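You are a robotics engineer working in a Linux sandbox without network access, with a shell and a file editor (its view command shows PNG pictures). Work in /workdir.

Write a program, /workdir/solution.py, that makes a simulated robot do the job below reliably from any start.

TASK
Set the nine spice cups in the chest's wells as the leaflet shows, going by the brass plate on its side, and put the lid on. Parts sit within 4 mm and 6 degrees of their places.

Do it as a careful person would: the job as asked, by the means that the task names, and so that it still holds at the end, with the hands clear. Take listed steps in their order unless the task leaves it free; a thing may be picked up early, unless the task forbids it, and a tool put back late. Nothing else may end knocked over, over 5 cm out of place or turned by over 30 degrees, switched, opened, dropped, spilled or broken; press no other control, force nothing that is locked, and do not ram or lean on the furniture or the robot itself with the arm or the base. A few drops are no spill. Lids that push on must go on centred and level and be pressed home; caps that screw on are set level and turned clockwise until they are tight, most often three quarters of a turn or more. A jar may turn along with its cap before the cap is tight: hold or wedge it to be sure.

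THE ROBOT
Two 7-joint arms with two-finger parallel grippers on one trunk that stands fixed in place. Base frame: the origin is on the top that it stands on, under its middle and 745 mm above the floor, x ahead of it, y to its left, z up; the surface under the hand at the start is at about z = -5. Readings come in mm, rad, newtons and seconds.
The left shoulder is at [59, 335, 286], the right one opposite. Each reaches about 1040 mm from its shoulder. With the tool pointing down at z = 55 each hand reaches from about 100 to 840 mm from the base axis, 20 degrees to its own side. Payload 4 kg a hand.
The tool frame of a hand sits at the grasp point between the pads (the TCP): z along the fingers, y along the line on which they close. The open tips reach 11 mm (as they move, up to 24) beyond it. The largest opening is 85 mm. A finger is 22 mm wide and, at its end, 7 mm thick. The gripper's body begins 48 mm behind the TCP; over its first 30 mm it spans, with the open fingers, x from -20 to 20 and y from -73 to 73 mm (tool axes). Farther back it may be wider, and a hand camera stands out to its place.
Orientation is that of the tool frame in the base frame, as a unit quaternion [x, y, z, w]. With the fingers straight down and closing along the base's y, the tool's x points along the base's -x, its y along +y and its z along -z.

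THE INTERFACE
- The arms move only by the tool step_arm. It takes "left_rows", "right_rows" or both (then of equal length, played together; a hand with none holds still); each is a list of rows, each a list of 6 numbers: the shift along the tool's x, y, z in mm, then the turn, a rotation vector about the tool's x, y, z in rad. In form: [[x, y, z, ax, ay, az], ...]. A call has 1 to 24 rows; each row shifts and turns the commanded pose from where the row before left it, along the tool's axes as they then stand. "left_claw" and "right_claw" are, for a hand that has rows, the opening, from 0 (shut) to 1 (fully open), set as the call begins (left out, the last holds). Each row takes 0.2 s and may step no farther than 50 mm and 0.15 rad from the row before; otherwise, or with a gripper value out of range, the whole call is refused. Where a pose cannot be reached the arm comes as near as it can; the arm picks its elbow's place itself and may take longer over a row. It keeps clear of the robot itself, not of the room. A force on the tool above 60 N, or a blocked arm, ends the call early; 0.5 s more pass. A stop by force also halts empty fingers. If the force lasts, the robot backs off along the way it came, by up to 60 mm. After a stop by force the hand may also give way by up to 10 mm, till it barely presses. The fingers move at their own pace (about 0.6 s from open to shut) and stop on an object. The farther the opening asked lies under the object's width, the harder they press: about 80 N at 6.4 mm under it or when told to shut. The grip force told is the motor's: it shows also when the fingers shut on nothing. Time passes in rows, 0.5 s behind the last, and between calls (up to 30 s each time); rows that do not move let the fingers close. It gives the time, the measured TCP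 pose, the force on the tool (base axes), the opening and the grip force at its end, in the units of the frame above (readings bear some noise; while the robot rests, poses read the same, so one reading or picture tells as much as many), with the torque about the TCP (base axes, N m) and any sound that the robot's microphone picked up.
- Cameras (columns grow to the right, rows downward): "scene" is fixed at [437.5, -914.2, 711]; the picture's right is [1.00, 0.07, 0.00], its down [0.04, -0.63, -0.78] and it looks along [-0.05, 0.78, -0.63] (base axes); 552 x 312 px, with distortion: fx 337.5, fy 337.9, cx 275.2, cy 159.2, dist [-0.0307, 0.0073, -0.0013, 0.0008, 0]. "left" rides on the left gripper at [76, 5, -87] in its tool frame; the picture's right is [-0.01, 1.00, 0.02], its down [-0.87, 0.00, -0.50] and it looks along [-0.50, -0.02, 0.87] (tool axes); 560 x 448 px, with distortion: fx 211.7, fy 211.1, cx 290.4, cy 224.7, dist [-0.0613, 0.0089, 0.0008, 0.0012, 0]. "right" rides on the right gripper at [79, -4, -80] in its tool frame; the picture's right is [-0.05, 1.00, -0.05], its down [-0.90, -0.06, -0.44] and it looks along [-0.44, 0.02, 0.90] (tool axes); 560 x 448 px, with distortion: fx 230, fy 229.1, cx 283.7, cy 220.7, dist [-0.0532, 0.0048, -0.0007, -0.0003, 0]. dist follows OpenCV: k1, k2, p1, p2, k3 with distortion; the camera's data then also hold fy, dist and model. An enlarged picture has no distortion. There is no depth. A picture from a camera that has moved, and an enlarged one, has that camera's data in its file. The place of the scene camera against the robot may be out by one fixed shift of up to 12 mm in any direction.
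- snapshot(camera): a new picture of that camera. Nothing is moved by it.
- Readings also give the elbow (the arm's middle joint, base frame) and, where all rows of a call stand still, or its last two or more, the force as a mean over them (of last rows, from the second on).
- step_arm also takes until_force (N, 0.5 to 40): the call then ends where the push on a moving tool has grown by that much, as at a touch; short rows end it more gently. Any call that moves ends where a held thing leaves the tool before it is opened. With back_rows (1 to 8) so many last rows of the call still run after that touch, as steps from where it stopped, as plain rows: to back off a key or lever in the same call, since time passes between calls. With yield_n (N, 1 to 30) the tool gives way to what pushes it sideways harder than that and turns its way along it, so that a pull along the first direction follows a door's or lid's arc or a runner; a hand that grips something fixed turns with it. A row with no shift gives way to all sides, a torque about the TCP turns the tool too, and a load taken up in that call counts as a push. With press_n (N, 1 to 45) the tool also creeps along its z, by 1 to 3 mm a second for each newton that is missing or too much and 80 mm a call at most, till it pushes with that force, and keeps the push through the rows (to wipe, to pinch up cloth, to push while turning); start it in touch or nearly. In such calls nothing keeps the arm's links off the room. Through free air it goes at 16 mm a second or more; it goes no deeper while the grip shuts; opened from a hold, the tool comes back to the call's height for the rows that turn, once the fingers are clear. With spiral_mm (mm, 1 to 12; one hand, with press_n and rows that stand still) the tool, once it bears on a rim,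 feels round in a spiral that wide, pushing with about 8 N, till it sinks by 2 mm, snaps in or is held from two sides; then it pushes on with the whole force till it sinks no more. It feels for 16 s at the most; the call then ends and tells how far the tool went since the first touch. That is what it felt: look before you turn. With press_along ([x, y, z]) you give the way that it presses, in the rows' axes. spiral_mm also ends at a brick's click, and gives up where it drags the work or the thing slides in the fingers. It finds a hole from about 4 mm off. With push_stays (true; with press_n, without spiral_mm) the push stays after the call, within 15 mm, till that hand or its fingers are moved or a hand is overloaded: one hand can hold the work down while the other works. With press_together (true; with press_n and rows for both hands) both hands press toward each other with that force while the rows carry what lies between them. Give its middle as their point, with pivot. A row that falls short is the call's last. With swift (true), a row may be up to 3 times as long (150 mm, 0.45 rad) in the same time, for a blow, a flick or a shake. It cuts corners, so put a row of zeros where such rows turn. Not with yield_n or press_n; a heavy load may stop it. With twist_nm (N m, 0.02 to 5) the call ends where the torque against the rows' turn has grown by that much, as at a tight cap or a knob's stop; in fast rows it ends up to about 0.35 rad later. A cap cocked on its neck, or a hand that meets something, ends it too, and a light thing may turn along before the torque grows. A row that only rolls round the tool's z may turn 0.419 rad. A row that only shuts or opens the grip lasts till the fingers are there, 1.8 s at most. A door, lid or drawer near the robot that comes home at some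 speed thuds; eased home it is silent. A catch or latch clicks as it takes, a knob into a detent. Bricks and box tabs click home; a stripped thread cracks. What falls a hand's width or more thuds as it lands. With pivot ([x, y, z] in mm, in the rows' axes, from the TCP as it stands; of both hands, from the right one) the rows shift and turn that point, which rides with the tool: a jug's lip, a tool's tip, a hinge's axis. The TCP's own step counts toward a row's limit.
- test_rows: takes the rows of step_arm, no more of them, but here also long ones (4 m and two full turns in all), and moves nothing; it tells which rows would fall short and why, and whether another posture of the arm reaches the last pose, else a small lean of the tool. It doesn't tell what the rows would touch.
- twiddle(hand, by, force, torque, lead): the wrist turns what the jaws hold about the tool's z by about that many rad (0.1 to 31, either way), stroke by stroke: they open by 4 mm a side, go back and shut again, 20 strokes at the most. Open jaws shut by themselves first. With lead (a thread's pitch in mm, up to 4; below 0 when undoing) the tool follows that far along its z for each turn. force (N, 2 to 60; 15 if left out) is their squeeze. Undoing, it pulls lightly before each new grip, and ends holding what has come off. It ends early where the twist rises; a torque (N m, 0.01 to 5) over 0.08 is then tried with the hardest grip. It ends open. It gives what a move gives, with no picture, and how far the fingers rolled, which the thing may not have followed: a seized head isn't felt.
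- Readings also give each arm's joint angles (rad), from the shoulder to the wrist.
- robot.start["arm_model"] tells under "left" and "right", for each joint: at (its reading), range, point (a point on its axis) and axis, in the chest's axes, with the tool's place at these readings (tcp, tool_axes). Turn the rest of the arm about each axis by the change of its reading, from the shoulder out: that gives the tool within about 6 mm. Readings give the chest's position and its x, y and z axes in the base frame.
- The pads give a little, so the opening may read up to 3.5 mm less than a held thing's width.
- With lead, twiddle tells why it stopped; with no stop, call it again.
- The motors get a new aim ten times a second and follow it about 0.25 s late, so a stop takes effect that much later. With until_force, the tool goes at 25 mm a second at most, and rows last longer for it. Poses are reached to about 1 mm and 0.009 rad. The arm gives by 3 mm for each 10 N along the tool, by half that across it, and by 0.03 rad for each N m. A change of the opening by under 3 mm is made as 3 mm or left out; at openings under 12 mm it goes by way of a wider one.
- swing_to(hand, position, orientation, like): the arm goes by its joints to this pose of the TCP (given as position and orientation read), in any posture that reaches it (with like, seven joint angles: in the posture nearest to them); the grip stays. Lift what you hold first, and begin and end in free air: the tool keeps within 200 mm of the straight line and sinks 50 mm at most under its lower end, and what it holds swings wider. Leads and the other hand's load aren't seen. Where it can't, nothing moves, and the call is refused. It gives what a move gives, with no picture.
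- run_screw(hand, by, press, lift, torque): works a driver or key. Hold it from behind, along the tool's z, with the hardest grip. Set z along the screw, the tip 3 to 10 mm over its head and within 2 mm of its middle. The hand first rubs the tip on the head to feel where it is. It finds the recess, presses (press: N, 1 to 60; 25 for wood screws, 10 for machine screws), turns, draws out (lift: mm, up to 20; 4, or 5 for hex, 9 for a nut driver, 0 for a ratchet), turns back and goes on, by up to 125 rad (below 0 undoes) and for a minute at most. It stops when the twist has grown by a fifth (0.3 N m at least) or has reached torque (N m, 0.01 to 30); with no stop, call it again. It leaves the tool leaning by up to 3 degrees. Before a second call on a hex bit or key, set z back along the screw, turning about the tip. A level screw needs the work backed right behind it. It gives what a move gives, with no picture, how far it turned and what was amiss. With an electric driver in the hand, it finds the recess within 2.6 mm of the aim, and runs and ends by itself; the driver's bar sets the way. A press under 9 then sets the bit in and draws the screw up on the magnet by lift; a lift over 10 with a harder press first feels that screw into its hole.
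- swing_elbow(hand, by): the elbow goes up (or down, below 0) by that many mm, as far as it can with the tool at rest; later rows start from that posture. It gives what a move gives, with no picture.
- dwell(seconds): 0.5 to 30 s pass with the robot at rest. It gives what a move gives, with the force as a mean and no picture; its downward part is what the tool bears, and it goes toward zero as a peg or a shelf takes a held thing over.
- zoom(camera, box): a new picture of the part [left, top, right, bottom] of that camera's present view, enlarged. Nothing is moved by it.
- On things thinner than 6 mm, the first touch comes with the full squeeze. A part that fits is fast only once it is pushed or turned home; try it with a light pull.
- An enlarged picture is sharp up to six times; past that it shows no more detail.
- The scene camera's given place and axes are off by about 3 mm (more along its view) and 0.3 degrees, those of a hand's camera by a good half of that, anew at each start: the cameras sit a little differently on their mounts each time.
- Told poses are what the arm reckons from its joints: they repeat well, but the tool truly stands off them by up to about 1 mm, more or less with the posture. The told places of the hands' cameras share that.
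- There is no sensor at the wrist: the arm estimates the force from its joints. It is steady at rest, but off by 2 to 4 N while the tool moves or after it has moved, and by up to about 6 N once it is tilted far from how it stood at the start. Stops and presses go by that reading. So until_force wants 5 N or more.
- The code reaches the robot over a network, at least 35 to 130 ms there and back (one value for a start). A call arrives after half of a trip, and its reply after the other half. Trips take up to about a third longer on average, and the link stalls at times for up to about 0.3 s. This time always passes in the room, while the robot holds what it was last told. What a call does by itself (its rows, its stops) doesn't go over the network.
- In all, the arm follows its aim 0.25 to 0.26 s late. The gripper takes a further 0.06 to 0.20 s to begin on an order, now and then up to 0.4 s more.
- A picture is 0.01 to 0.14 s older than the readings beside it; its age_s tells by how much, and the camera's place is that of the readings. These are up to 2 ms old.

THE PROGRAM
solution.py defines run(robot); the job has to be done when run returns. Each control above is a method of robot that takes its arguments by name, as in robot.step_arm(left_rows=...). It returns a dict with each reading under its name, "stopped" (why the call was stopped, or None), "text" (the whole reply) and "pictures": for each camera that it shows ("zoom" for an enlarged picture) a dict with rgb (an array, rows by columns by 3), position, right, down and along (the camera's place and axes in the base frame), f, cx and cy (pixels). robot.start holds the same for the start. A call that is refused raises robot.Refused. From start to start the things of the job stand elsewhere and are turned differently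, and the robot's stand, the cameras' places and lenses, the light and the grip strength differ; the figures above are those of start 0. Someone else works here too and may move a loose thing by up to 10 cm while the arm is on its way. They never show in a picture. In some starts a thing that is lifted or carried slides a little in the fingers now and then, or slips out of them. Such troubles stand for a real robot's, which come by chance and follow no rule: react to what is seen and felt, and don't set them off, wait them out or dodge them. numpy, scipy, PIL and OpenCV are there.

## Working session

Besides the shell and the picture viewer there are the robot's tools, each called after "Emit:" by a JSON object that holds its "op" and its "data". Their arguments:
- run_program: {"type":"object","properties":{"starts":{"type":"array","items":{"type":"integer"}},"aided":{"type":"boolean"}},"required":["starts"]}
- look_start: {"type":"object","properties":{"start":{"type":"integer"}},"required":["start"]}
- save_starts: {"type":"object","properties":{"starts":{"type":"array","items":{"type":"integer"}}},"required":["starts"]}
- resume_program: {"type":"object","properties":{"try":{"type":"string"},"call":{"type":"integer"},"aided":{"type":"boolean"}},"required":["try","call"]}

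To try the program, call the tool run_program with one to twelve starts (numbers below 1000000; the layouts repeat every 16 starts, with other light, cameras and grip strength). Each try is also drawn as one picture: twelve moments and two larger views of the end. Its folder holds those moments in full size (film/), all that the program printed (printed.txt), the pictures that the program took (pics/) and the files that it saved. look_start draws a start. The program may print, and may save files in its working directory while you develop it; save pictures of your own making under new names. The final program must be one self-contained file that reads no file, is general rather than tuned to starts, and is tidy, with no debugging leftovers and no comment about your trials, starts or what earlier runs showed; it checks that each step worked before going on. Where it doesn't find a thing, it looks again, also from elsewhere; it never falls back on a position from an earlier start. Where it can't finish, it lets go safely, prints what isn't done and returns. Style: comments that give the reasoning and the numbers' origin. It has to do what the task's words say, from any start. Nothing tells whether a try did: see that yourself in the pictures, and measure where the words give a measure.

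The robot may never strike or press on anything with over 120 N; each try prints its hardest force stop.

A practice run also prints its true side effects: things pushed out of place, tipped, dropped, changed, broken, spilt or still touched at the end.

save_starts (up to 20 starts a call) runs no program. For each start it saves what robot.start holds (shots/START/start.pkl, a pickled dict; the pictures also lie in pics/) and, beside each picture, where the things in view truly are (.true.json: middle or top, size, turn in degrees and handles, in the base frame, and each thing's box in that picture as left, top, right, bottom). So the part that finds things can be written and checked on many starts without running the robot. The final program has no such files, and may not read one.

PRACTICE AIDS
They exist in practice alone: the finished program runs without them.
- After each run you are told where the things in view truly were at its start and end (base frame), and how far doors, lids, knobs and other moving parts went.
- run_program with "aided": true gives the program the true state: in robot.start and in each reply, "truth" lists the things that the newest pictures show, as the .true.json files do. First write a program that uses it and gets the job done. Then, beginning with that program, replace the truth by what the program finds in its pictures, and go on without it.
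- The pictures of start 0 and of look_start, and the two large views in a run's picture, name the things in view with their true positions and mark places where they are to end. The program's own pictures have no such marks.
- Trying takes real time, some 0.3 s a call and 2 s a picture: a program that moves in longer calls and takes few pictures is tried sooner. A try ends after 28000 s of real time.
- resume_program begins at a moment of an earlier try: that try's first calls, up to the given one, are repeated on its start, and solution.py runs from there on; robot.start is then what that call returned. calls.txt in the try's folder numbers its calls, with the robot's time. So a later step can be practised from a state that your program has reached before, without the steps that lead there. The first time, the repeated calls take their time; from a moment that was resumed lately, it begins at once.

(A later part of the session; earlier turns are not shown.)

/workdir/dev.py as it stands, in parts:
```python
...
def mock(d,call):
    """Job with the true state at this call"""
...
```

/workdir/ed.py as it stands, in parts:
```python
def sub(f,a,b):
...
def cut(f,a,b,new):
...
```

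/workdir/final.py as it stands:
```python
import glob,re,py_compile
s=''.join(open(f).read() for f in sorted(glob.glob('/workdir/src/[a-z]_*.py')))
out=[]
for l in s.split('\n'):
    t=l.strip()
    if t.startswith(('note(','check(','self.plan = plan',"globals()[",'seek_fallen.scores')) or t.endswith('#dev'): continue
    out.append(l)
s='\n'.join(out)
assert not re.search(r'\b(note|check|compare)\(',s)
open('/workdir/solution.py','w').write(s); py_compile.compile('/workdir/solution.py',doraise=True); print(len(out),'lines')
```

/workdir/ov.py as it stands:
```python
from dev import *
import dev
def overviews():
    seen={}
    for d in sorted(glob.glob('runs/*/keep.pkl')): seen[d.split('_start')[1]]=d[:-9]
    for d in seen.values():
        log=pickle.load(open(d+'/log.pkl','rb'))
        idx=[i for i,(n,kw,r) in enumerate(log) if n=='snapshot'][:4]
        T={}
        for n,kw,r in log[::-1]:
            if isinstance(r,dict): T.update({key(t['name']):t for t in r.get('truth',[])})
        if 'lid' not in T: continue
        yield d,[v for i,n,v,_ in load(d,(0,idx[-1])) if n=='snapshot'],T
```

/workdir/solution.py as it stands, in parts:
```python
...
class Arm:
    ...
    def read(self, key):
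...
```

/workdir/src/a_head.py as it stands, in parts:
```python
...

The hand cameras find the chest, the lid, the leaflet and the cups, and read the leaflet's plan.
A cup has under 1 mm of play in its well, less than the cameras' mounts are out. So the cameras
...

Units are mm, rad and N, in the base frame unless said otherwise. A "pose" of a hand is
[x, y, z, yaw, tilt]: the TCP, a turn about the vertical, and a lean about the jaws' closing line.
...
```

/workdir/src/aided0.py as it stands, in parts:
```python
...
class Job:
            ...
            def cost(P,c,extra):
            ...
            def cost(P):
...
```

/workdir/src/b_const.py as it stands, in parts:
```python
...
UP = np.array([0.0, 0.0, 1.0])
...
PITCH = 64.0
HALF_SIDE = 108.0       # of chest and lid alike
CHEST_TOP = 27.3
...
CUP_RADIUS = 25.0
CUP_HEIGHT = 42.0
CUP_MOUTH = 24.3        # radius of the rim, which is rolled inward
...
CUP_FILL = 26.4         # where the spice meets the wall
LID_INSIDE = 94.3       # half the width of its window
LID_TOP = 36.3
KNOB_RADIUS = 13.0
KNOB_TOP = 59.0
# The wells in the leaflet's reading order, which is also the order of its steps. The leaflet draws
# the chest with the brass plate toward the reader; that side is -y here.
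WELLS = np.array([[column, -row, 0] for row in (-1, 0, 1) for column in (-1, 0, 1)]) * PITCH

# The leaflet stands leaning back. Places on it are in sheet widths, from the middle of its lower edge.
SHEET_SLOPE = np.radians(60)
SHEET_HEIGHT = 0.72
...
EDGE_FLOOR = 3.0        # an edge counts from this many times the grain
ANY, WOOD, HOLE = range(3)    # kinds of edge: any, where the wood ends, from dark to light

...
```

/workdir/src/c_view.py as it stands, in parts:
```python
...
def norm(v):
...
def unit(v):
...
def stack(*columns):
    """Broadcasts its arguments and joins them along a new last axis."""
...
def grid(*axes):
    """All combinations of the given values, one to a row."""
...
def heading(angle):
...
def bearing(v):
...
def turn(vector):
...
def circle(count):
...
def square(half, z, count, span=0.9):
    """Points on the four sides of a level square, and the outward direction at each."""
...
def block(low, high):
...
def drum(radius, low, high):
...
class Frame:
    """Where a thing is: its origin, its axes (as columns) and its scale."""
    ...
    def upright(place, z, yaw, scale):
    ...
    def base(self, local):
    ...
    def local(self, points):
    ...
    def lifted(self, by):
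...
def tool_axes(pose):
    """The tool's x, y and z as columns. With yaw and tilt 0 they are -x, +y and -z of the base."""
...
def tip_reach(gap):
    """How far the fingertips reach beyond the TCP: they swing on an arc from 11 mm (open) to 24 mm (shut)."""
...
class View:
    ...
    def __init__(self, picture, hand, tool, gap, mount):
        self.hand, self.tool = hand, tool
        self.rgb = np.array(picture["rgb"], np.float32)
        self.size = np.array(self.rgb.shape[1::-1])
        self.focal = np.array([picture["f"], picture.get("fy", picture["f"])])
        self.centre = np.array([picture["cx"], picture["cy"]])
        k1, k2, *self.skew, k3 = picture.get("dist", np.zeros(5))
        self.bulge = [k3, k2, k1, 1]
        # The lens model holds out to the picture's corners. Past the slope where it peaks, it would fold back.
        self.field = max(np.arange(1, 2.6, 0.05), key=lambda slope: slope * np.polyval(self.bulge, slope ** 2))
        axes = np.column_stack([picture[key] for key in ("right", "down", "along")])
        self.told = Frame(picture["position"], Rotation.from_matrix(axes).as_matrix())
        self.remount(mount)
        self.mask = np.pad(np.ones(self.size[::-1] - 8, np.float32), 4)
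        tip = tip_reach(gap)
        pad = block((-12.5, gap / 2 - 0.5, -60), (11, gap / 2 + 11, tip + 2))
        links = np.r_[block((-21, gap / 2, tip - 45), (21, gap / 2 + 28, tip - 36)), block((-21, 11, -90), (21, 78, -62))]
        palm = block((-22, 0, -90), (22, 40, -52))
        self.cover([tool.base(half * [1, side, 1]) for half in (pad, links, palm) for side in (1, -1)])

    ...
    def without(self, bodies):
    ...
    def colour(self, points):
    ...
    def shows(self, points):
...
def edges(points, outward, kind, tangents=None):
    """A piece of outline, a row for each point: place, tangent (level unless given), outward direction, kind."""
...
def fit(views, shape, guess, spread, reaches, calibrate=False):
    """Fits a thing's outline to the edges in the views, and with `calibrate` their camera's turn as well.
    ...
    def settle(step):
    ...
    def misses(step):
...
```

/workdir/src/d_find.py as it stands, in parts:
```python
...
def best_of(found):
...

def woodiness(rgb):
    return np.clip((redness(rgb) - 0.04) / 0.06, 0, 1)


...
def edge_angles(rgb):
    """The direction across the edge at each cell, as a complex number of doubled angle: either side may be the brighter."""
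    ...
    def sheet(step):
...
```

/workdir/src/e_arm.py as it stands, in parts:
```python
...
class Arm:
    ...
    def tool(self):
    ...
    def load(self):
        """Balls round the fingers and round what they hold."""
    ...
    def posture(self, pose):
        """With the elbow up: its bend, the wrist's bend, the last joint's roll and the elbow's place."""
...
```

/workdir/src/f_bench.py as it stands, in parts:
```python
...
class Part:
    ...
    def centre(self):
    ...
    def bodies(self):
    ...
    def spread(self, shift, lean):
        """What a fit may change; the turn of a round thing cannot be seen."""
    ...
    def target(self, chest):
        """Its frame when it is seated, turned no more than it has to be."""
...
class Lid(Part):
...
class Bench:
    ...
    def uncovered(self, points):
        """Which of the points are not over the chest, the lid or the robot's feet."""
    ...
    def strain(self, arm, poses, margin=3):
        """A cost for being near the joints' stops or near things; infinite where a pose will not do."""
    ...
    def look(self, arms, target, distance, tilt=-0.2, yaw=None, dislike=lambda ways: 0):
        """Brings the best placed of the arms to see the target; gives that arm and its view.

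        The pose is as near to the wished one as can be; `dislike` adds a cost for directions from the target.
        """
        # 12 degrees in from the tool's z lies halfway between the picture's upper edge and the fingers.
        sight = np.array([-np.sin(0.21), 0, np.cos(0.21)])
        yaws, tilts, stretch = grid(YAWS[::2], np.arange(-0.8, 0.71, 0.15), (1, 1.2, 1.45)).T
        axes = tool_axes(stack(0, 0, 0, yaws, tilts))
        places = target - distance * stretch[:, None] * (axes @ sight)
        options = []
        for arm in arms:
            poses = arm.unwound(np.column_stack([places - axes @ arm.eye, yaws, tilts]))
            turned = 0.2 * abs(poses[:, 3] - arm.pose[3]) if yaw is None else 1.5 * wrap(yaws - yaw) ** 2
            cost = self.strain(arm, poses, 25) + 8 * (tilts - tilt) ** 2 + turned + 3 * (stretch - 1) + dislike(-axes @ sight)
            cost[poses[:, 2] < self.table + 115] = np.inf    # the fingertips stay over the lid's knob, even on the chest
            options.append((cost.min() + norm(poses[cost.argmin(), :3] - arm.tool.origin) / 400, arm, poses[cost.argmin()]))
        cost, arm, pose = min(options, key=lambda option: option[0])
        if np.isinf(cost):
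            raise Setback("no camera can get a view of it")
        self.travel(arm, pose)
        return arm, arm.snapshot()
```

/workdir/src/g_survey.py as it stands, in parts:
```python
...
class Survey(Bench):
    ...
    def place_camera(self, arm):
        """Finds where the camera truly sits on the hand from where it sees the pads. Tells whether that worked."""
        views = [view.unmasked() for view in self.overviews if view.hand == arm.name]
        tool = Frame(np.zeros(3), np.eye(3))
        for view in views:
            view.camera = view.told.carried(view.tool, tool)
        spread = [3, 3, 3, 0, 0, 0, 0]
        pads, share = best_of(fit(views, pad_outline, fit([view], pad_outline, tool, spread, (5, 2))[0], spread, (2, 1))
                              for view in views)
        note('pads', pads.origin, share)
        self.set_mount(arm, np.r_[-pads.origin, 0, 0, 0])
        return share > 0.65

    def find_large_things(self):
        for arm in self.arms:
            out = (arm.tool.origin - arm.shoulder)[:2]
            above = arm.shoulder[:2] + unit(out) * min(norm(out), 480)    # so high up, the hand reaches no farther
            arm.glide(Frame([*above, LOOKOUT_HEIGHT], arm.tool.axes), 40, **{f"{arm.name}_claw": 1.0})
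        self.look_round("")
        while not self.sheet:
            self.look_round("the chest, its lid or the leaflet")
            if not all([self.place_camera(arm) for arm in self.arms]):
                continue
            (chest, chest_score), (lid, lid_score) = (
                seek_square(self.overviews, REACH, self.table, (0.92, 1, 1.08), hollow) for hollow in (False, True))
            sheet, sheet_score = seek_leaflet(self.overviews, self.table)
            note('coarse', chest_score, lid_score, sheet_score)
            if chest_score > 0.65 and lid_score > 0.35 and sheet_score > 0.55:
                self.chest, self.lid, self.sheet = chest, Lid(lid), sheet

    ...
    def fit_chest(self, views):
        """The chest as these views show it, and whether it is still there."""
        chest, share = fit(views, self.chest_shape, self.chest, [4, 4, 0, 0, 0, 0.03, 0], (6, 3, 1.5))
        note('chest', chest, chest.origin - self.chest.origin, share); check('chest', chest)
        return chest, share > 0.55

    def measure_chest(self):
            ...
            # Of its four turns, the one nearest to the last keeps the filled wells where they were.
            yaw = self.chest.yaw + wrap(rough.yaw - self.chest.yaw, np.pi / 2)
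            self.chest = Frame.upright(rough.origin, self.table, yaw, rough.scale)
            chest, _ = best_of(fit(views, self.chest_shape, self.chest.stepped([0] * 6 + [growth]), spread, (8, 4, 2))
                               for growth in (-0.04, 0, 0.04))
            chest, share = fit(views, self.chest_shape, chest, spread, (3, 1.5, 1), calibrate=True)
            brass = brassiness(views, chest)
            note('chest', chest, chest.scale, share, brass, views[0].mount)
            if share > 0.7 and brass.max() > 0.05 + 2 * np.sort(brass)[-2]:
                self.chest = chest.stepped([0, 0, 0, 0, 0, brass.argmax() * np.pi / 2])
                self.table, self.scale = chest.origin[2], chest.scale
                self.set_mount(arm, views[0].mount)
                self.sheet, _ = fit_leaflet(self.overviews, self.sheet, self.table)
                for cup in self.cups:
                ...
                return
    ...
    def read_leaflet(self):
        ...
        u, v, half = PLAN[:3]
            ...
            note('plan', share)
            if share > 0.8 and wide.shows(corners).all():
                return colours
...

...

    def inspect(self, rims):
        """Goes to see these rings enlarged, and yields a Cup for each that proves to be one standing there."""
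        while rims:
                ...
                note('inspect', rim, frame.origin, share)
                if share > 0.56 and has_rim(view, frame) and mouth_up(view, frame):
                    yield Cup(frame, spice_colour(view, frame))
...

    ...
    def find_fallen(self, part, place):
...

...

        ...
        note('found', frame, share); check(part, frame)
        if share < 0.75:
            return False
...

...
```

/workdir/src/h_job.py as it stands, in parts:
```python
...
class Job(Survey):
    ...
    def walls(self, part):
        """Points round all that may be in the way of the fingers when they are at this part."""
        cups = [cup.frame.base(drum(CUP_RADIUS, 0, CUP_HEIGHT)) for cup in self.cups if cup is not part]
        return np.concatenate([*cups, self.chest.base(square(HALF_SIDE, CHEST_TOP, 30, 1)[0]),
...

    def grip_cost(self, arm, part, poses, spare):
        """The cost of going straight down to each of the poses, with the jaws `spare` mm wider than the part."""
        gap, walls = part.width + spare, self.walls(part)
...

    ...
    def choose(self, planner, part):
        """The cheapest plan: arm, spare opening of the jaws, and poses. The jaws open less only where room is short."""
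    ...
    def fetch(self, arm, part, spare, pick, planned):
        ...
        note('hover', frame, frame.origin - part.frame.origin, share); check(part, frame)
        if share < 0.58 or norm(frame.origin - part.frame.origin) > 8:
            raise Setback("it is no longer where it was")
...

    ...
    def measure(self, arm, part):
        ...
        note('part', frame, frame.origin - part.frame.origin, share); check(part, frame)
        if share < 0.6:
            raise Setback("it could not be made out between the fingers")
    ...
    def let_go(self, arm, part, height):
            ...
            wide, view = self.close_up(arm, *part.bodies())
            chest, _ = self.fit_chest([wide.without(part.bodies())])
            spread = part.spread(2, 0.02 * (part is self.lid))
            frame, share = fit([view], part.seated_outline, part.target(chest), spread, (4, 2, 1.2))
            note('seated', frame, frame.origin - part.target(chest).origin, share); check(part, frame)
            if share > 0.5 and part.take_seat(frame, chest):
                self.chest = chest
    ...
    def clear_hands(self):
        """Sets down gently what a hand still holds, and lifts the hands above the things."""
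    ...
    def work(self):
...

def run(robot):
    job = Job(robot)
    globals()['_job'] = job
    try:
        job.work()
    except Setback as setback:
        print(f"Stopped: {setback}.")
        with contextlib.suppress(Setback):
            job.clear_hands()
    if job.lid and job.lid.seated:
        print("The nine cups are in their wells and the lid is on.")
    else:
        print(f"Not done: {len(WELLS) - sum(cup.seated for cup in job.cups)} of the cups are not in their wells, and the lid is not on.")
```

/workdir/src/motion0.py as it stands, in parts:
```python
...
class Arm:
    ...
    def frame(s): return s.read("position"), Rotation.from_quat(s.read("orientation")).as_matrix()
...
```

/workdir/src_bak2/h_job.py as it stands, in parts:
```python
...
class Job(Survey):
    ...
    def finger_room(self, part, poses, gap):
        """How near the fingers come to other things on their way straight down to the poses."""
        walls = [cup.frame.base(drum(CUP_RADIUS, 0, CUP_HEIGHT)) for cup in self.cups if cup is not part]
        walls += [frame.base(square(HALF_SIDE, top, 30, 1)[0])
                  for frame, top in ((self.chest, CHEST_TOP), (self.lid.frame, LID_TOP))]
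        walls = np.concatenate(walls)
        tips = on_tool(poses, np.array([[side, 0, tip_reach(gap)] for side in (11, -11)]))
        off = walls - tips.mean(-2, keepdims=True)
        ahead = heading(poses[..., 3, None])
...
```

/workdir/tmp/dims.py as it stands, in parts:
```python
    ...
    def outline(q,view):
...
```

Emit:
{"op": "run_program", "data": {"starts": [223,226,228,236,249,215], "aided": true}}

```text
start 223: the program ran to its end; ended at 379 s after 293 calls; force stops 0; side effects: none; picture: runs/022_start223/film.png
truly, at the start (base frame, mm): wooden spice chest middle [290.0, -246.0, 6.0], turned 67.0 degrees; yellow turmeric cup middle [363.0, 7.0, 13.0], turned -139.0 degrees; red chilli powder cup middle [61.0, -94.0, 13.0], turned 125.0 degrees; black mustard seed cup middle [565.0, 107.0, 13.0], turned -83.0 degrees; brown cumin cup middle [189.0, 127.0, 13.0], turned -117.0 degrees; white urad dal cup middle [263.0, 142.0, 13.0], turned -45.0 degrees; green cardamom cup middle [189.0, -54.0, 13.0], turned -41.0 degrees; orange masoor dal cup middle [382.0, 135.0, 13.0], turned 51.0 degrees; pink rock salt cup middle [370.0, 249.0, 13.0], turned -14.0 degrees; purple dried kokum cup middle [280.0, 4.0, 13.0], turned -48.0 degrees; spice chest lid middle [236.0, -514.0, 21.0], turned -91.0 degrees; leaflet middle [646.0, -161.0, 127.0], turned -87.0 degrees
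truly, at the end (base frame, mm): wooden spice chest middle [290.0, -246.0, 6.0], turned 67.0 degrees; yellow turmeric cup middle [290.0, -247.0, 18.0], turned -169.0 degrees; red chilli powder cup middle [233.0, -224.0, 18.0], turned 58.0 degrees; black mustard seed cup middle [267.0, -303.0, 18.0], turned -16.0 degrees; brown cumin cup middle [347.0, -270.0, 18.0], turned -117.0 degrees; white urad dal cup middle [210.0, -279.0, 18.0], turned -45.0 degrees; green cardamom cup middle [314.0, -191.0, 18.0], turned -40.0 degrees; orange masoor dal cup middle [257.0, -167.0, 18.0], turned 51.0 degrees; pink rock salt cup middle [323.0, -327.0, 18.0], turned 24.0 degrees; purple dried kokum cup middle [370.0, -213.0, 18.0], turned -47.0 degrees; spice chest lid middle [291.0, -247.0, 41.0], turned -113.0 degrees
survey t=72.9 chest [-0.3 -0.1 -1.4] yaw -0.0 cups [1.  0.6 1.5 1.  1.4 0.3 1.  0.6 0.9]
The nine cups are in their wells and the lid is on.

start 226: the program ran to its end; ended at 374 s after 297 calls; force stops 0; side effects: none; picture: runs/022_start226/film.png
truly, at the start (base frame, mm): wooden spice chest middle [355.0, -289.0, 9.0], turned -110.0 degrees; yellow turmeric cup middle [457.0, 88.0, 16.0], turned -25.0 degrees; red chilli powder cup middle [363.0, -65.0, 16.0], turned 13.0 degrees; black mustard seed cup middle [359.0, 53.0, 16.0], turned -98.0 degrees; brown cumin cup middle [246.0, 29.0, 16.0], turned 2.0 degrees; white urad dal cup middle [344.0, 255.0, 16.0], turned 151.0 degrees; green cardamom cup middle [432.0, -92.0, 16.0], turned 161.0 degrees; orange masoor dal cup middle [181.0, 114.0, 16.0], turned -112.0 degrees; pink rock salt cup middle [107.0, -103.0, 16.0], turned -6.0 degrees; purple dried kokum cup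 middle [259.0, -102.0, 16.0], turned -75.0 degrees; spice chest lid middle [197.0, -581.0, 25.0], turned 79.0 degrees; leaflet middle [641.0, -223.0, 134.0], turned -80.0 degrees
truly, at the end (base frame, mm): wooden spice chest middle [356.0, -290.0, 9.0], turned -111.0 degrees; yellow turmeric cup middle [357.0, -291.0, 23.0], turned -26.0 degrees; red chilli powder cup middle [419.0, -314.0, 23.0], turned 65.0 degrees; black mustard seed cup middle [379.0, -227.0, 23.0], turned -112.0 degrees; brown cumin cup middle [294.0, -267.0, 23.0], turned 55.0 degrees; white urad dal cup middle [443.0, -251.0, 23.0], turned 152.0 degrees; green cardamom cup middle [333.0, -353.0, 23.0], turned 154.0 degrees; orange masoor dal cup middle [397.0, -376.0, 23.0], turned -104.0 degrees; pink rock salt cup middle [318.0, -204.0, 23.0], turned 53.0 degrees; purple dried kokum cup middle [271.0, -330.0, 23.0], turned -37.0 degrees; spice chest lid middle [357.0, -291.0, 47.0], turned 69.0 degrees
survey t=80.1 chest [ 1.6 -1.6 -1.6] yaw -0.1 cups [1.  1.3 1.2 1.6 2.  2.1 1.1 1.5 1.7]
The nine cups are in their wells and the lid is on.

start 228: the program ran to its end; ended at 477 s after 367 calls; force stops 0; side effects: none; picture: runs/022_start228/film.png
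truly, at the start (base frame, mm): wooden spice chest middle [431.0, -120.0, 6.0], turned 95.0 degrees; yellow turmeric cup middle [357.0, 234.0, 13.0], turned -80.0 degrees; red chilli powder cup middle [163.0, 256.0, 13.0], turned 130.0 degrees; black mustard seed cup middle [344.0, 121.0, 13.0], turned 36.0 degrees; brown cumin cup middle [118.0, 72.0, 13.0], turned -122.0 degrees; white urad dal cup middle [587.0, 235.0, 13.0], turned -66.0 degrees; green cardamom cup middle [239.0, 158.0, 13.0], turned -56.0 degrees; orange masoor dal cup middle [239.0, -3.0, 13.0], turned -137.0 degrees; pink rock salt cup middle [492.0, 85.0, 13.0], turned -4.0 degrees; purple dried kokum cup middle [477.0, 204.0, 13.0], turned -72.0 degrees; spice chest lid middle [325.0, -394.0, 22.0], turned 2.0 degrees; leaflet middle [684.0, -92.0, 120.0], turned -78.0 degrees
truly, at the end (base frame, mm): wooden spice chest middle [431.0, -120.0, 6.0], turned 95.0 degrees; yellow turmeric cup middle [430.0, -121.0, 19.0], turned -57.0 degrees; red chilli powder cup middle [363.0, -127.0, 19.0], turned 115.0 degrees; black mustard seed cup middle [436.0, -189.0, 19.0], turned 36.0 degrees; brown cumin cup middle [499.0, -115.0, 19.0], turned -89.0 degrees; white urad dal cup middle [369.0, -195.0, 19.0], turned -55.0 degrees; green cardamom cup middle [426.0, -53.0, 19.0], turned -32.0 degrees; orange masoor dal cup middle [357.0, -60.0, 19.0], turned -144.0 degrees; pink rock salt cup middle [504.0, -182.0, 19.0], turned -26.0 degrees; purple dried kokum cup middle [493.0, -48.0, 19.0], turned -130.0 degrees; spice chest lid middle [432.0, -121.0, 44.0], turned 5.0 degrees
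survey t=67.0 chest [-0.6  0.4 -1.6] yaw -0.0 cups [2.4 1.3 2.1 1.1 0.4 0.5 0.8 1.6 1.1]
Trouble with cup 1: it slipped out of the fingers.
Trouble with cup 6: it slipped out of the fingers.
Trouble with cup 6: the fingers did not close on it.
Trouble with cup 9: it slipped out of the fingers.
The nine cups are in their wells and the lid is on.

start 236: the program ran to its end; ended at 312 s after 279 calls; force stops 0; side effects: none; picture: runs/022_start236/film.png
truly, at the start (base frame, mm): wooden spice chest middle [371.0, -117.0, 7.0], turned -96.0 degrees; yellow turmeric cup middle [635.0, 56.0, 15.0], turned 63.0 degrees; red chilli powder cup middle [207.0, 82.0, 15.0], turned -48.0 degrees; black mustard seed cup middle [346.0, 108.0, 15.0], turned 23.0 degrees; brown cumin cup middle [307.0, 370.0, 15.0], turned 63.0 degrees; white urad dal cup middle [433.0, 91.0, 15.0], turned 152.0 degrees; green cardamom cup middle [390.0, 213.0, 15.0], turned 75.0 degrees; orange masoor dal cup middle [310.0, 177.0, 15.0], turned -82.0 degrees; pink rock salt cup middle [314.0, 255.0, 15.0], turned -75.0 degrees; purple dried kokum cup middle [520.0, 43.0, 15.0], turned -80.0 degrees; spice chest lid middle [371.0, -422.0, 23.0], turned -8.0 degrees; leaflet middle [668.0, -244.0, 123.0], turned -98.0 degrees
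truly, at the end (base frame, mm): wooden spice chest middle [372.0, -116.0, 7.0], turned -96.0 degrees; yellow turmeric cup middle [374.0, -116.0, 21.0], turned 17.0 degrees; red chilli powder cup middle [439.0, -122.0, 21.0], turned -10.0 degrees; black mustard seed cup middle [379.0, -49.0, 21.0], turned 22.0 degrees; brown cumin cup middle [307.0, -109.0, 21.0], turned 100.0 degrees; white urad dal cup middle [445.0, -56.0, 21.0], turned 152.0 degrees; green cardamom cup middle [367.0, -182.0, 21.0], turned 97.0 degrees; orange masoor dal cup middle [433.0, -188.0, 21.0], turned -82.0 degrees; pink rock salt cup middle [314.0, -43.0, 21.0], turned -74.0 degrees; purple dried kokum cup middle [300.0, -176.0, 21.0], turned -80.0 degrees; spice chest lid middle [373.0, -116.0, 45.0], turned -5.0 degrees
survey t=62.6 chest [ 0.9 -0.2 -1.6] yaw 0.2 cups [0.9 0.4 0.6 1.3 1.3 0.6 1.4 0.5 0.6]
The nine cups are in their wells and the lid is on.

start 249: the program ran to its end; ended at 391 s after 294 calls; force stops 0; side effects: none; picture: runs/022_start249/film.png
truly, at the start (base frame, mm): wooden spice chest middle [381.0, 194.0, 7.0], turned 69.0 degrees; yellow turmeric cup middle [437.0, 384.0, 14.0], turned -83.0 degrees; red chilli powder cup middle [515.0, 343.0, 14.0], turned -82.0 degrees; black mustard seed cup middle [449.0, 610.0, 14.0], turned 8.0 degrees; brown cumin cup middle [422.0, 496.0, 14.0], turned 165.0 degrees; white urad dal cup middle [342.0, 438.0, 14.0], turned 98.0 degrees; green cardamom cup middle [191.0, 600.0, 14.0], turned 77.0 degrees; orange masoor dal cup middle [201.0, 246.0, 14.0], turned -90.0 degrees; pink rock salt cup middle [281.0, 564.0, 14.0], turned 14.0 degrees; purple dried kokum cup middle [234.0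, 396.0, 14.0], turned 135.0 degrees; spice chest lid middle [280.0, -89.0, 23.0], turned -73.0 degrees; leaflet middle [669.0, 224.0, 116.0], turned -101.0 degrees
truly, at the end (base frame, mm): wooden spice chest middle [382.0, 194.0, 7.0], turned 69.0 degrees; yellow turmeric cup middle [381.0, 195.0, 20.0], turned -83.0 degrees; red chilli powder cup middle [322.0, 217.0, 20.0], turned -38.0 degrees; black mustard seed cup middle [360.0, 135.0, 20.0], turned 38.0 degrees; brown cumin cup middle [442.0, 172.0, 20.0], turned 157.0 degrees; white urad dal cup middle [299.0, 158.0, 20.0], turned 97.0 degrees; green cardamom cup middle [405.0, 254.0, 20.0], turned 77.0 degrees; orange masoor dal cup middle [344.0, 277.0, 20.0], turned -90.0 degrees; pink rock salt cup middle [419.0, 112.0, 20.0], turned 52.0 degrees; purple dried kokum cup middle [463.0, 232.0, 20.0], turned 91.0 degrees; spice chest lid middle [382.0, 194.0, 43.0], turned -111.0 degrees
survey t=103.9 chest [-0.7  0.1 -1.2] yaw 0.4 cups [2.  0.9 0.7 0.6 0.6 0.7 1.2 0.7 0.6]
The nine cups are in their wells and the lid is on.

start 215: the program ran to its end; ended at 354 s after 286 calls; force stops 0; side effects: none; picture: runs/022_start215/film.png
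truly, at the start (base frame, mm): wooden spice chest middle [403.0, -72.0, 5.0], turned 169.0 degrees; yellow turmeric cup middle [575.0, 210.0, 12.0], turned 90.0 degrees; red chilli powder cup middle [543.0, 330.0, 12.0], turned -103.0 degrees; black mustard seed cup middle [499.0, 147.0, 12.0], turned 155.0 degrees; brown cumin cup middle [373.0, 237.0, 12.0], turned 17.0 degrees; white urad dal cup middle [362.0, 344.0, 12.0], turned -35.0 degrees; green cardamom cup middle [258.0, 206.0, 12.0], turned -98.0 degrees; orange masoor dal cup middle [202.0, 91.0, 12.0], turned -105.0 degrees; pink rock salt cup middle [327.0, 119.0, 12.0], turned -160.0 degrees; purple dried kokum cup middle [168.0, 208.0, 12.0], turned -89.0 degrees; spice chest lid middle [349.0, -359.0, 21.0], turned 10.0 degrees; leaflet middle [645.0, -152.0, 115.0], turned -89.0 degrees
truly, at the end (base frame, mm): wooden spice chest middle [404.0, -73.0, 5.0], turned 169.0 degrees; yellow turmeric cup middle [405.0, -73.0, 19.0], turned 127.0 degrees; red chilli powder cup middle [392.0, -139.0, 19.0], turned -103.0 degrees; black mustard seed cup middle [469.0, -87.0, 19.0], turned 154.0 degrees; brown cumin cup middle [417.0, -9.0, 19.0], turned 46.0 degrees; white urad dal cup middle [457.0, -151.0, 19.0], turned -35.0 degrees; green cardamom cup middle [339.0, -61.0, 19.0], turned -105.0 degrees; orange masoor dal cup middle [327.0, -126.0, 19.0], turned -113.0 degrees; pink rock salt cup middle [483.0, -22.0, 19.0], turned -160.0 degrees; purple dried kokum cup middle [353.0, 5.0, 19.0], turned -98.0 degrees; spice chest lid middle [405.0, -74.0, 43.0], turned -11.0 degrees
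survey t=66.4 chest [ 0.6 -0.7 -2.4] yaw -0.2 cups [1.1 0.3 1.4 1.6 1.1 1.3 1.4 1.  0.9]
The nine cups are in their wells and the lid is on.
```

```bash
cd /workdir && python3 margins.py runs/022*; python3 events.py runs/021* runs/022* | cut -c1-150
```

```text
215 pads 97,97 plan 100 insp 82,82 hove 80,91 part 86,89 ches 72,73 seat 83,93 lid 99 coarse 92,76,81 cal 98 brass 0.42/0.01 0.3+2.29 whi/pin mouth 1.35
223 pads 91,96 plan 100 insp 70,82 hove 74,91 part 82,85 ches 74,75 seat 84,90 lid 99 coarse 86,48,80 cal 96 brass 0.35/0.01 0.3+2.70 whi/pin mouth 1.32
226 pads 92,98 plan 100 insp 79,82 hove 78,85 part 79,82 ches 71,74 seat 76,93 lid 99 coarse 93,43,81 cal 95 brass 0.44/0.01 0.4+2.31 whi/pin mouth 1.02
228 pads 94,97 plan 100 insp 14,14 hove 73,82 part 74,76 ches 66,73 seat 76,93 lid 98 coarse 94,78,79 cal 95 brass 0.43/0.01 0.2+2.36 whi/pin mouth 1.10
236 pads 89,97 plan 100 insp 76,77 hove 81,93 part 90,92 ches 72,79 seat 88,93 lid 100 coarse 92,85,78 cal 93 brass 0.27/0.01 0.2+2.73 whi/pin mouth 0.94
249 pads 99,99 plan 100 insp 31,81 hove 82,91 part 91,93 ches 73,79 seat 87,97 lid 99 coarse 95,86,76 cal 98 brass 0.47/0.01 0.1+2.23 whi/pin mouth 1.06
== runs/021_start208
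  163 t 228.3 slide yellow [0.2 0.1 1.9] tilt 0 F [-1.2, 1.4, 0.0]
  end [] lid [-1.0, 1.0, -0.5] 1.0 0
== runs/021_start216
  end [] lid [1.0, 0.0, -0.3] 0.0 0
== runs/021_start227
  200 t 247.8 STOP stopped in row 6 (left hand): the held thing left the tool; the comman
  200 t 247.8 fell pink [268.0, 517.0, 80.0] -> [275.0, 438.0, 17.0] yaw -77.0 -56.0 tilt 0
  237 t 292.1 moved brown [530.0, 326.0, 17.0] -> [477.0, 379.0, 17.0] yaw -134.0 -134.0 tilt 0
  238 t 294.1 moved brown [477.0, 379.0, 17.0] -> [468.0, 389.0, 17.0] yaw -134.0 -134.0 tilt 0
  309 t 376.1 slide lid [-1.1  0.4  5.4] tilt 0 F [-1.1, -0.9, -6.9]
  end [] lid [1.0, 0.0, -0.7] 0.0 0
== runs/021_start234
  258 t 319.3 moved lid [341.0, -399.0, 29.0] -> [308.0, -395.0, 29.0] yaw 143.0 143.0 tilt 0
  259 t 320.5 moved lid [308.0, -395.0, 29.0] -> [247.0, -389.0, 29.0] yaw 143.0 143.0 tilt 0
  end [] lid [2.0, 1.0, -0.7] 0.0 0
== runs/021_start246
  185 t 252.6 slide green [-0.1 -0.2 12.1] tilt 0 F [0.6, -0.9, -1.5]
  202 t 274.1 moved pink [228.0, -41.0, 12.0] -> [166.0, -1.0, 12.0] yaw -76.0 -79.0 tilt 0
  308 t 380.7 slide lid [-0.4 -1.3  4.1] tilt 1 F [-0.8, -0.1, -7.6]
  end [] lid [1.0, -1.0, 0.8] 0.0 0
== runs/021_start33
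  end [] lid [1.0, 0.0, -0.5] 0.0 0
== runs/022_start215
  end [] lid [1.0, -1.0, 0.3] 0.0 0
== runs/022_start223
  end [] lid [1.0, -1.0, 0.2] 0.0 0
== runs/022_start226
  84 t 141.4 slide red [ 1.  -1.7  0.7] tilt 0 F [-0.3, 0.9, -1.1]
  end [] lid [1.0, -1.0, -0.2] 0.0 0
== runs/022_start228
  49 t 79.5 STOP stopped in row 4 (left hand): the held thing left the tool; the comman
  49 t 79.5 fell white [587.0, 235.0, 13.0] -> [569.0, 221.0, 13.0] yaw -66.0 -56.0 tilt 0
  181 t 250.7 slide yellow [-0.3  0.5  2.4] tilt 0 F [0.1, 3.2, -0.1]
  202 t 281.4 STOP stopped in row 9 (right hand): the held thing left the tool; the comma
  202 t 281.4 fell green [240.0, 158.0, 83.0] -> [387.0, 42.0, 13.0] yaw -57.0 -45.0 tilt 0
  215 t 297.1 moved green [387.0, 42.0, 13.0] -> [421.0, 111.0, 13.0] yaw -45.0 -48.0 tilt 0
  216 t 299.1 moved green [421.0, 111.0, 13.0] -> [427.0, 125.0, 13.0] yaw -48.0 -48.0 tilt 0
  304 t 405.3 STOP stopped in row 4 (left hand): the held thing left the tool; the comman
  304 t 405.3 fell purple [476.0, 204.0, 13.0] -> [419.0, 205.0, 14.0] yaw -73.0 -70.0 tilt 2
  end [] lid [1.0, -1.0, -0.7] 0.0 0
== runs/022_start236
  end [] lid [1.0, 0.0, 0.1] 1.0 0
== runs/022_start249
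  end [] lid [0.0, 0.0, -0.3] 0.0 0
```

```bash
cd /workdir && cat > mc.py <<'E'
from dev import *
D='021_start208 021_start33 022_start226 021_start227 022_start228 012_start21 021_start246 022_start215 021_start216 022_start249 021_start234 010_start11 022_start236 010_start13 011_start14 022_start223'.split()
rng=np.random.default_rng(int(sys.argv[1]))
for lay,d in list(enumerate(D))[int(sys.argv[1])%2::2]:
    J,T=mock('runs/'+d,44); n=0; bad=[]
    for k,part in enumerate([*J.cups,J.lid]):
        f0=part.frame
        for _ in range(10 if k<9 else 30):
            part.frame=Frame(f0.origin+rng.uniform(55,100)*heading(rng.uniform(0,7)),f0.axes,J.scale)
            p=np.concatenate(part.bodies())[:,:2]
            obst=np.concatenate([J.walls(part)[:,:2],J.sheet.base(grid(np.linspace(-.5,.5,30),np.linspace(0,.7,10),[0]))[:,:2],*[(50*circle(30)+[x,y,0])[:,:2] for x,y in ((0,0),(59,335),(59,-335))]])
            if norm(p[:,None]-obst).min()<10 or p[:,0].min()<-20 or not J.uncovered(part.centre[None])[0] and k<9: continue
            n+=1; part.tried=[]
            try: J.choose(J.plan_move,part)
            except Setback:
                try: ok=k<9 and bool(J.choose(J.plan_righting,part))
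                except Setback: ok=False
                bad.append((k,part.frame.origin[:2].round().tolist(),round(J.sheet.local(part.centre)[2]*J.sheet.scale),ok))
        part.frame=part.target(J.chest); part.seated=True
    print(lay,n,bad,flush=True)
E
(timeout 570 python3 mc.py 0 > tmp/a.txt 2>&1 & timeout 570 python3 mc.py 1 > tmp/b.txt 2>&1; wait; cat tmp/a.txt tmp/b.txt)
```

```text
0 90 [(7, [70.0, 241.0], 221, True)]
2 86 []
4 83 []
6 97 []
8 84 [(7, [57.0, 246.0], 439, False)]
10 80 [(6, [86.0, 252.0], 400, False)]
12 81 []
14 93 []
1 74 []
3 82 []
5 103 []
7 80 [(8, [77.0, 245.0], 417, True)]
9 79 []
11 97 []
13 83 []
15 89 []
```

```bash
cd /workdir && rm -rf src_bak3 && cp -r src src_bak3 && python3 final.py && awk 'length>120{print FILENAME":"FNR": "$0}' src/[a-z]_*.py | grep -v "note(" | sed 's/src\///' ; python3 -m pyflakes solution.py 2>&1 | head; python3 - <<'E'
import re,ast
s=open('/workdir/solution.py').read()
names=set(re.findall(r'def (\w+)',s))|set(re.findall(r'^([A-Z_]+) =',s,re.M))|set(re.findall(r'self\.(\w+)',s))
print([n for n in names if len(re.findall(r'\b%s\b'%n,s))<2])
E
```

```text
1516 lines
c_view.py:149:         links = np.r_[block((-21, gap / 2, tip - 45), (21, gap / 2 + 28, tip - 36)), block((-21, 11, -90), (21, 78, -62))]
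c_view.py:242:     return np.concatenate([outline[~hidden], *(edges(WELLS[k] + top * UP + CUP_MOUTH * ring, ring, ANY) for k in filled)])
c_view.py:269:     """The dark pads of the open hand in the tool's frame: their ends, and their lower edges, which toe in by 3 degrees."""
c_view.py:348:     return settle(step), np.clip(1.5 - abs(misses(step)) / 2, 0, 1).sum() / sought    # in full up to 1 pixel off, not from 3 on
d_find.py:53:     """The direction across the edge at each cell, as a complex number of doubled angle: either side may be the brighter."""
d_find.py:88:     angles = [np.array([edge_angles(view.colour(level)) * view.shows(level) for level in space], np.complex64) for view in views]
d_find.py:98:             wanted = -np.exp(-2j * bearing(tangents - eye * tangents[:, 2:] / eye[2])) * weights / weights.sum() / len(views)
d_find.py:105:     return [Frame(middle + frames[k].origin, frames[k].axes, upright.scale) for middle, k in zip(middles[found], attitude[found])]
d_find.py:109:     """The best possible fit from the guesses. The best few are rocked and fitted anew, as a fit may stop at a wrong lean."""
d_find.py:207:     """Whether the mouth is at the upper end of the frame. Of the end that shows, a base shades evenly and a mouth doesn't."""
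e_arm.py:62:         rise = np.arcsin(wrist[..., 2] / far) + np.arctan2(self.fore * np.sin(bend), self.upper + self.fore * np.cos(bend))
e_arm.py:68:         """The least margin to the joints' stops (2.53, 2.04 and 3.05 in the arm's model) and to a straight elbow or wrist."""
e_arm.py:72:         droop = (np.cross(heading(bearing(wrist) + np.pi / 2), unit(self.shoulder + wrist - elbow)) * tool_axes(pose)[..., 2]).sum(-1)
f_bench.py:72:     hulls = [grid((LID_INSIDE - 2, HALF_SIDE + 2), np.linspace(-1, 1, 5) * (HALF_SIDE + 2), (0, LID_TOP)) @ turn(yaw * UP)
f_bench.py:105:             outside = self.sheet.local(middles) - np.clip(self.sheet.local(middles), [-0.5, 0, -1], [0.5, SHEET_HEIGHT, 0])
f_bench.py:115:                  *self.chest.base(corners), *self.lid.frame.base(corners), *self.sheet.base(grid([-0.5, 0.5], [0], [0]))]
f_bench.py:127:         """How far the hand ventures where a wall may be: past the leaflet's top, or 100 mm outside all that stands here."""
f_bench.py:202:             cost = self.strain(arm, poses, 25) + 8 * (tilts - tilt) ** 2 + turned + 3 * (stretch - 1) + dislike(-axes @ sight)
f_bench.py:203:             cost[poses[:, 2] < self.table + 115] = np.inf    # the fingertips stay over the lid's knob, even on the chest
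f_bench.py:204:             options.append((cost.min() + norm(poses[cost.argmin(), :3] - arm.tool.origin) / 400, arm, poses[cost.argmin()]))
g_survey.py:79:             onward, middle = -np.sign(arm.posture(arm.pose)[2] + 1e-3), bearing(self.chest.origin - arm.shoulder) + np.pi
g_survey.py:109:             arm, wide = self.look(self.arms, corners.mean(0), distance, tilt, bearing(self.sheet.axes[:, 1]) + np.pi * (tilt < 0))
g_survey.py:124:         return best_of(fit([view], cup_outline, Frame.upright(ring + sight * lower * self.scale, self.table, 0, self.scale),
g_survey.py:229:         rings = [sorted(last + radius * circle(count), key=self.outside) for radius, count in ((0, 1), (190, 6), (50, 3), (360, 12))]
h_job.py:15:                                *(self.lid.frame.base(square(half, LID_TOP, 30, 1)[0]) for half in [HALF_SIDE] * (part is not self.lid))])
h_job.py:66:         """The same for standing a fallen cup on a free spot. The jaws close across its axis, and the hand tilts it up."""
h_job.py:115:         if frame.lean < 0.01 and abs(frame.origin[2] - self.table) < 4 and norm(frame.origin - self.chest.origin) > HALF_SIDE:
h_job.py:133:         frame, share = best_of(fit(views[1:], part.outline, part.frame.lifted(slide), part.spread(3, 0.04), (5, 2.5, 1.2))
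h_job.py:245:         print(f"Not done: {len(WELLS) - sum(cup.seated for cup in job.cups)} of the cups are not in their wells, and the lid is not on.")
python3.13: No module named pyflakes
['KNOB_TOP', 'run']
```

```bash
cd /workdir && python3 - <<'E'
from ed import *
cut('a_head.py','The hand cameras find','Units are mm','''The hand cameras find the chest, the lid, the leaflet and the cups. The colours in the leaflet's view
from above tell which cup goes where, and the brass plate tells which way round the chest stands.
A cup has under 1 mm of play in its well, less than the cameras' mounts are out. So the cameras are
first calibrated on the hands' own pads and on the chest, and each part is measured against its seat
in one and the same picture just before it goes in, and again once it is let go. A part that was
moved or has slipped is sought anew, and a fallen cup is stood up first.

''')
sub('b_const.py','KNOB_TOP = 59.0\n','')
sub('b_const.py','''for column in (-1, 0, 1)]) * PITCH
''','''for column in (-1, 0, 1)]) * PITCH
CUP_NAMES = [f"cup {index + 1}" for index in range(len(WELLS))]
''')
sub('b_const.py','''ANY, WOOD, HOLE = range(3)''','''# The share of an outline that must lie on edges. Clutter gives up to half by chance; a wide search
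# has more chances, so it asks for all but the quarter that glare and shadow can hide.
SEEN, SURE = 0.57, 0.75
ANY, WOOD, HOLE = range(3)''')

sub('c_view.py','''        links = np.r_[block((-21, gap / 2, tip - 45), (21, gap / 2 + 28, tip - 36)), block((-21, 11, -90), (21, 78, -62))]''',
'''        links = np.r_[block((-21, gap / 2, tip - 45), (21, gap / 2 + 28, tip - 36)),
                      block((-21, 11, -90), (21, 78, -62))]''')
sub('c_view.py','''        tip = tip_reach(gap)
        pad =''','''        # The gripper's sizes as the task gives them, with a little to spare.
        tip = tip_reach(gap)
        pad =''')
sub('c_view.py','''    return np.concatenate([outline[~hidden], *(edges(WELLS[k] + top * UP + CUP_MOUTH * ring, ring, ANY) for k in filled)])''',
'''    rims = [edges(WELLS[k] + top * UP + CUP_MOUTH * ring, ring, ANY) for k in filled]
    return np.concatenate([outline[~hidden], *rims])''')
sub('c_view.py','''"""The dark pads of the open hand in the tool's frame: their ends, and their lower edges, which toe in by 3 degrees."""''',
'''"""The open hand's dark pads in the tool's frame: their ends, and their lower edges, which toe in by 3 degrees."""''')
sub('c_view.py','''    return settle(step), np.clip(1.5 - abs(misses(step)) / 2, 0, 1).sum() / sought    # in full up to 1 pixel off, not from 3 on''',
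'''    hits = np.clip(1.5 - abs(misses(step)) / 2, 0, 1)    # in full up to 1 pixel off, not at all from 3 on
    return settle(step), hits.sum() / sought''')

sub('d_find.py','''"""The direction across the edge at each cell, as a complex number of doubled angle: either side may be the brighter."""''',
'''"""The direction across each cell's edge, as a complex number of doubled angle: either side may be the brighter."""''')
sub('d_find.py','''def woodiness(rgb):
''','''def woodiness(rgb):
    """From 0 for the tint that the walls cast on the table to 1 for the palest wood."""
''')
sub('d_find.py','''    angles = [np.array([edge_angles(view.colour(level)) * view.shows(level) for level in space], np.complex64) for view in views]''',
'''    angles = [np.array([edge_angles(view.colour(level)) * view.shows(level) for level in space], np.complex64)
              for view in views]''')
sub('d_find.py','''            wanted = -np.exp(-2j * bearing(tangents - eye * tangents[:, 2:] / eye[2])) * weights / weights.sum() / len(views)''',
'''            levelled = tangents - eye * tangents[:, 2:] / eye[2]
            wanted = -np.exp(-2j * bearing(levelled)) * weights / weights.sum() / len(views)''')
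sub('d_find.py','''    return [Frame(middle + frames[k].origin, frames[k].axes, upright.scale) for middle, k in zip(middles[found], attitude[found])]''',
'''    return [Frame(middle + frames[k].origin, frames[k].axes, upright.scale)
            for middle, k in zip(middles[found], attitude[found])]''')
sub('d_find.py','''"""The best possible fit from the guesses. The best few are rocked and fitted anew, as a fit may stop at a wrong lean."""''',
'''"""The best possible fit from the guesses. A fit may stop at a wrong lean, so the best few are rocked and redone."""''')
sub('d_find.py','''    """Whether the mouth is at the upper end of the frame. Of the end that shows, a base shades evenly and a mouth doesn't."""''',
'''    """Whether the mouth is at the upper end of the frame.

    It goes by the end that shows: the flat steel of a base shades evenly, to 4 %, and is never as dark as black seeds.
    """''')

sub('e_arm.py','''        rise = np.arcsin(wrist[..., 2] / far) + np.arctan2(self.fore * np.sin(bend), self.upper + self.fore * np.cos(bend))''',
'''        rise = (np.arcsin(wrist[..., 2] / far)
                + np.arctan2(self.fore * np.sin(bend), self.upper + self.fore * np.cos(bend)))''')
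sub('e_arm.py','''"""The least margin to the joints' stops (2.53, 2.04 and 3.05 in the arm's model) and to a straight elbow or wrist."""''',
'''"""The least margin to the stops (2.53, 2.04 and 3.05 in the arm's model) and to a straight elbow or wrist."""''')
sub('e_arm.py','''        droop = (np.cross(heading(bearing(wrist) + np.pi / 2), unit(self.shoulder + wrist - elbow)) * tool_axes(pose)[..., 2]).sum(-1)''',
'''        under_forearm = np.cross(heading(bearing(wrist) + np.pi / 2), unit(self.shoulder + wrist - elbow))
        droop = (under_forearm * tool_axes(pose)[..., 2]).sum(-1)''')

sub('f_bench.py','''    hulls = [grid((LID_INSIDE - 2, HALF_SIDE + 2), np.linspace(-1, 1, 5) * (HALF_SIDE + 2), (0, LID_TOP)) @ turn(yaw * UP)
             for yaw in np.arange(4) * np.pi / 2]''',
'''    hulls = [grid((LID_INSIDE - 2, HALF_SIDE + 2), np.linspace(-1, 1, 5) * (HALF_SIDE + 2), (0, LID_TOP))
             @ turn(yaw * UP) for yaw in np.arange(4) * np.pi / 2]''')
sub('f_bench.py','''            outside = self.sheet.local(middles) - np.clip(self.sheet.local(middles), [-0.5, 0, -1], [0.5, SHEET_HEIGHT, 0])
            gaps.append(self.sheet.scale * norm(outside))''',
'''            local = self.sheet.local(middles)
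            gaps.append(self.sheet.scale * norm(local - np.clip(local, [-0.5, 0, -1], [0.5, SHEET_HEIGHT, 0])))''')
sub('f_bench.py','''                 *self.chest.base(corners), *self.lid.frame.base(corners), *self.sheet.base(grid([-0.5, 0.5], [0], [0]))]''',
'''                 *self.chest.base(corners), *self.lid.frame.base(corners), *self.sheet.base(stack([-0.5, 0.5], 0, 0))]''')
sub('f_bench.py','''"""How far the hand ventures where a wall may be: past the leaflet's top, or 100 mm outside all that stands here."""''',
'''"""How far the hand ventures where a wall may be: past the leaflet's top, or 100 mm outside all things."""''')
cut('f_bench.py','''            cost = self.strain(arm, poses, 25) + 8''','''        cost, arm, pose = min(options''','''            cost = (self.strain(arm, poses, 25) + 8 * (tilts - tilt) ** 2 + turned + 3 * (stretch - 1)
                    + dislike(-axes @ sight))
            cost[poses[:, 2] < self.table + 115] = np.inf    # the fingertips stay over the knob of the closed chest
            best = poses[cost.argmin()]
            options.append((cost.min() + norm(best[:3] - arm.tool.origin) / 400, arm, best))
''')

sub('g_survey.py','''            onward, middle = -np.sign(arm.posture(arm.pose)[2] + 1e-3), bearing(self.chest.origin - arm.shoulder) + np.pi
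            views = []''','''            onward = -1 if arm.posture(arm.pose)[2] > -1e-3 else 1    # the side nearest to its present roll comes first
            middle, views = bearing(self.chest.origin - arm.shoulder) + np.pi, []''')
sub('g_survey.py','''            arm, wide = self.look(self.arms, corners.mean(0), distance, tilt, bearing(self.sheet.axes[:, 1]) + np.pi * (tilt < 0))''',
'''            yaw = bearing(self.sheet.axes[:, 1]) + np.pi * (tilt < 0)
            arm, wide = self.look(self.arms, corners.mean(0), distance, tilt, yaw)''')
cut('g_survey.py','''        return best_of(fit([view], cup_outline, Frame.upright(ring''','''
    def inspect''','''        guesses = [Frame.upright(ring + sight * lower * self.scale, self.table, 0, self.scale)
                   for lower in (0, CUP_HEIGHT - CUP_FILL)]
        return best_of(fit([view], cup_outline, guess, [4, 4, 1.5, 0, 0, 0, 0], (3, 1.5)) for guess in guesses)
''')
sub('g_survey.py','''        rings = [sorted(last + radius * circle(count), key=self.outside) for radius, count in ((0, 1), (190, 6), (50, 3), (360, 12))]''',
'''        # Each look covers 130 mm round its place. The small ring is a second chance for the likeliest spot.
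        rings = [sorted(last + radius * circle(count), key=self.outside)
                 for radius, count in ((0, 1), (190, 6), (50, 3), (360, 12))]''')
sub('g_survey.py','return share > 0.65','return share > SEEN')
sub('g_survey.py','return chest, share > 0.55','return chest, share > SEEN')
sub('g_survey.py','if share > 0.7 and','if share > SURE and')
sub('g_survey.py','share > 0.8','share > SURE')
sub('g_survey.py','share > 0.56','share > SEEN')
sub('g_survey.py','share < 0.75','share < SURE')
sub('g_survey.py','''            if chest_score > 0.65''','''            # The bars lie over what a corner of the floor, a wooden table edge or a patch of clutter can score.
            if chest_score > 0.65''')

cut('h_job.py','''        cups = [cup.frame.base(drum(CUP_RADIUS, 0''','''
    def grip_cost''','''        walls = [cup.frame.base(drum(CUP_RADIUS, 0, CUP_HEIGHT)) for cup in self.cups if cup is not part]
        walls.append(self.chest.base(square(HALF_SIDE, CHEST_TOP, 30, 1)[0]))
        if part is not self.lid:
            walls.append(self.lid.frame.base(square(HALF_SIDE, LID_TOP, 30, 1)[0]))
        return np.concatenate(walls)
''')
sub('h_job.py','''"""The same for standing a fallen cup on a free spot. The jaws close across its axis, and the hand tilts it up."""''',
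'''"""The same for standing a fallen cup on a free spot: the jaws close across its axis and tilt it up."""''')
sub('h_job.py','''        if frame.lean < 0.01 and abs(frame.origin[2] - self.table) < 4 and norm(frame.origin - self.chest.origin) > HALF_SIDE:''',
'''        on_table = abs(frame.origin[2] - self.table) < 4 and norm(frame.origin - self.chest.origin) > HALF_SIDE
        if on_table and frame.lean < 0.01:''')
sub('h_job.py','''        frame, share = best_of(fit(views[1:], part.outline, part.frame.lifted(slide), part.spread(3, 0.04), (5, 2.5, 1.2))
                               for slide in (0, -7, -14, 7))''','''        guesses = [part.frame.lifted(slide) for slide in (0, -7, -14, 7)]    # it may have slid along the pads
        frame, share = best_of(fit(views[1:], part.outline, guess, part.spread(3, 0.04), (5, 2.5, 1.2))
                               for guess in guesses)''')
sub('h_job.py','share < 0.58','share < SEEN')
sub('h_job.py','share < 0.6:','share < SEEN:')
sub('h_job.py','share > 0.5 and','share > SEEN and')
sub('h_job.py','''            chest, _ = self.fit_chest([wide.without(part.bodies())])
''','''            chest, seen = self.fit_chest([wide.without(part.bodies())])
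            chest = chest if seen else self.chest
''')
cut('h_job.py','def run(robot):',None,'''def run(robot):
    job = Job(robot)
    globals()['_job'] = job
    try:
        job.work()
    except (Setback, robot.Refused) as setback:
        print(f"Stopped: {setback}.")
        with contextlib.suppress(Setback):
            job.clear_hands()
    seated = {part.name for part in (*job.cups, job.lid) if part and part.seated}
    missing = [name for name in (*CUP_NAMES, Lid.name) if name not in seated]
    print(f"Not set: {', '.join(missing)}." if missing else "The nine cups are in their wells and the lid is on.")
''')
E
python3 final.py; awk 'length>120{print FNR": "$0}' solution.py
cat > tmp/t.py <<'E'
from ov import *
for d,views,T in overviews():
    class R: start=pickle.load(open(d+'/log.pkl','rb'))[0][2]
    J=Job(R); J.overviews=views; res=[]; dev.note=lambda *a:res.append(a)
    for a in J.arms: J.place_camera(a)
    print(d.split('start')[1],*['%.2f'%r[2] for r in res],end=' | ')
E
python3 - < tmp/t.py
```

```text
1545 lines
10 0.95 0.94 | 11 0.96 0.97 | 12 0.95 0.95 | 13 0.90 0.96 | 14 0.95 0.99 | 15 0.98 0.99 | 16 0.97 0.99 | 18 0.93 0.92 | 19 0.78 0.95 | 21 0.92 0.97 | 22 0.95 0.98 | 23 0.89 0.99 | 24 0.93 0.98 | 25 0.96 0.95 | 26 0.93 0.97 | 28 0.86 0.99 | 32 0.99 0.99 | 33 0.96 0.98 | 208 0.98 0.95 | 216 0.86 0.97 | 227 0.99 0.97 | 234 0.91 0.94 | 246 0.93 0.98 | 215 0.97 0.97 | 223 0.92 0.96 | 226 0.92 0.99 | 228 0.97 0.94 | 236 0.90 0.98 | 249 0.98 0.99 | 
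```

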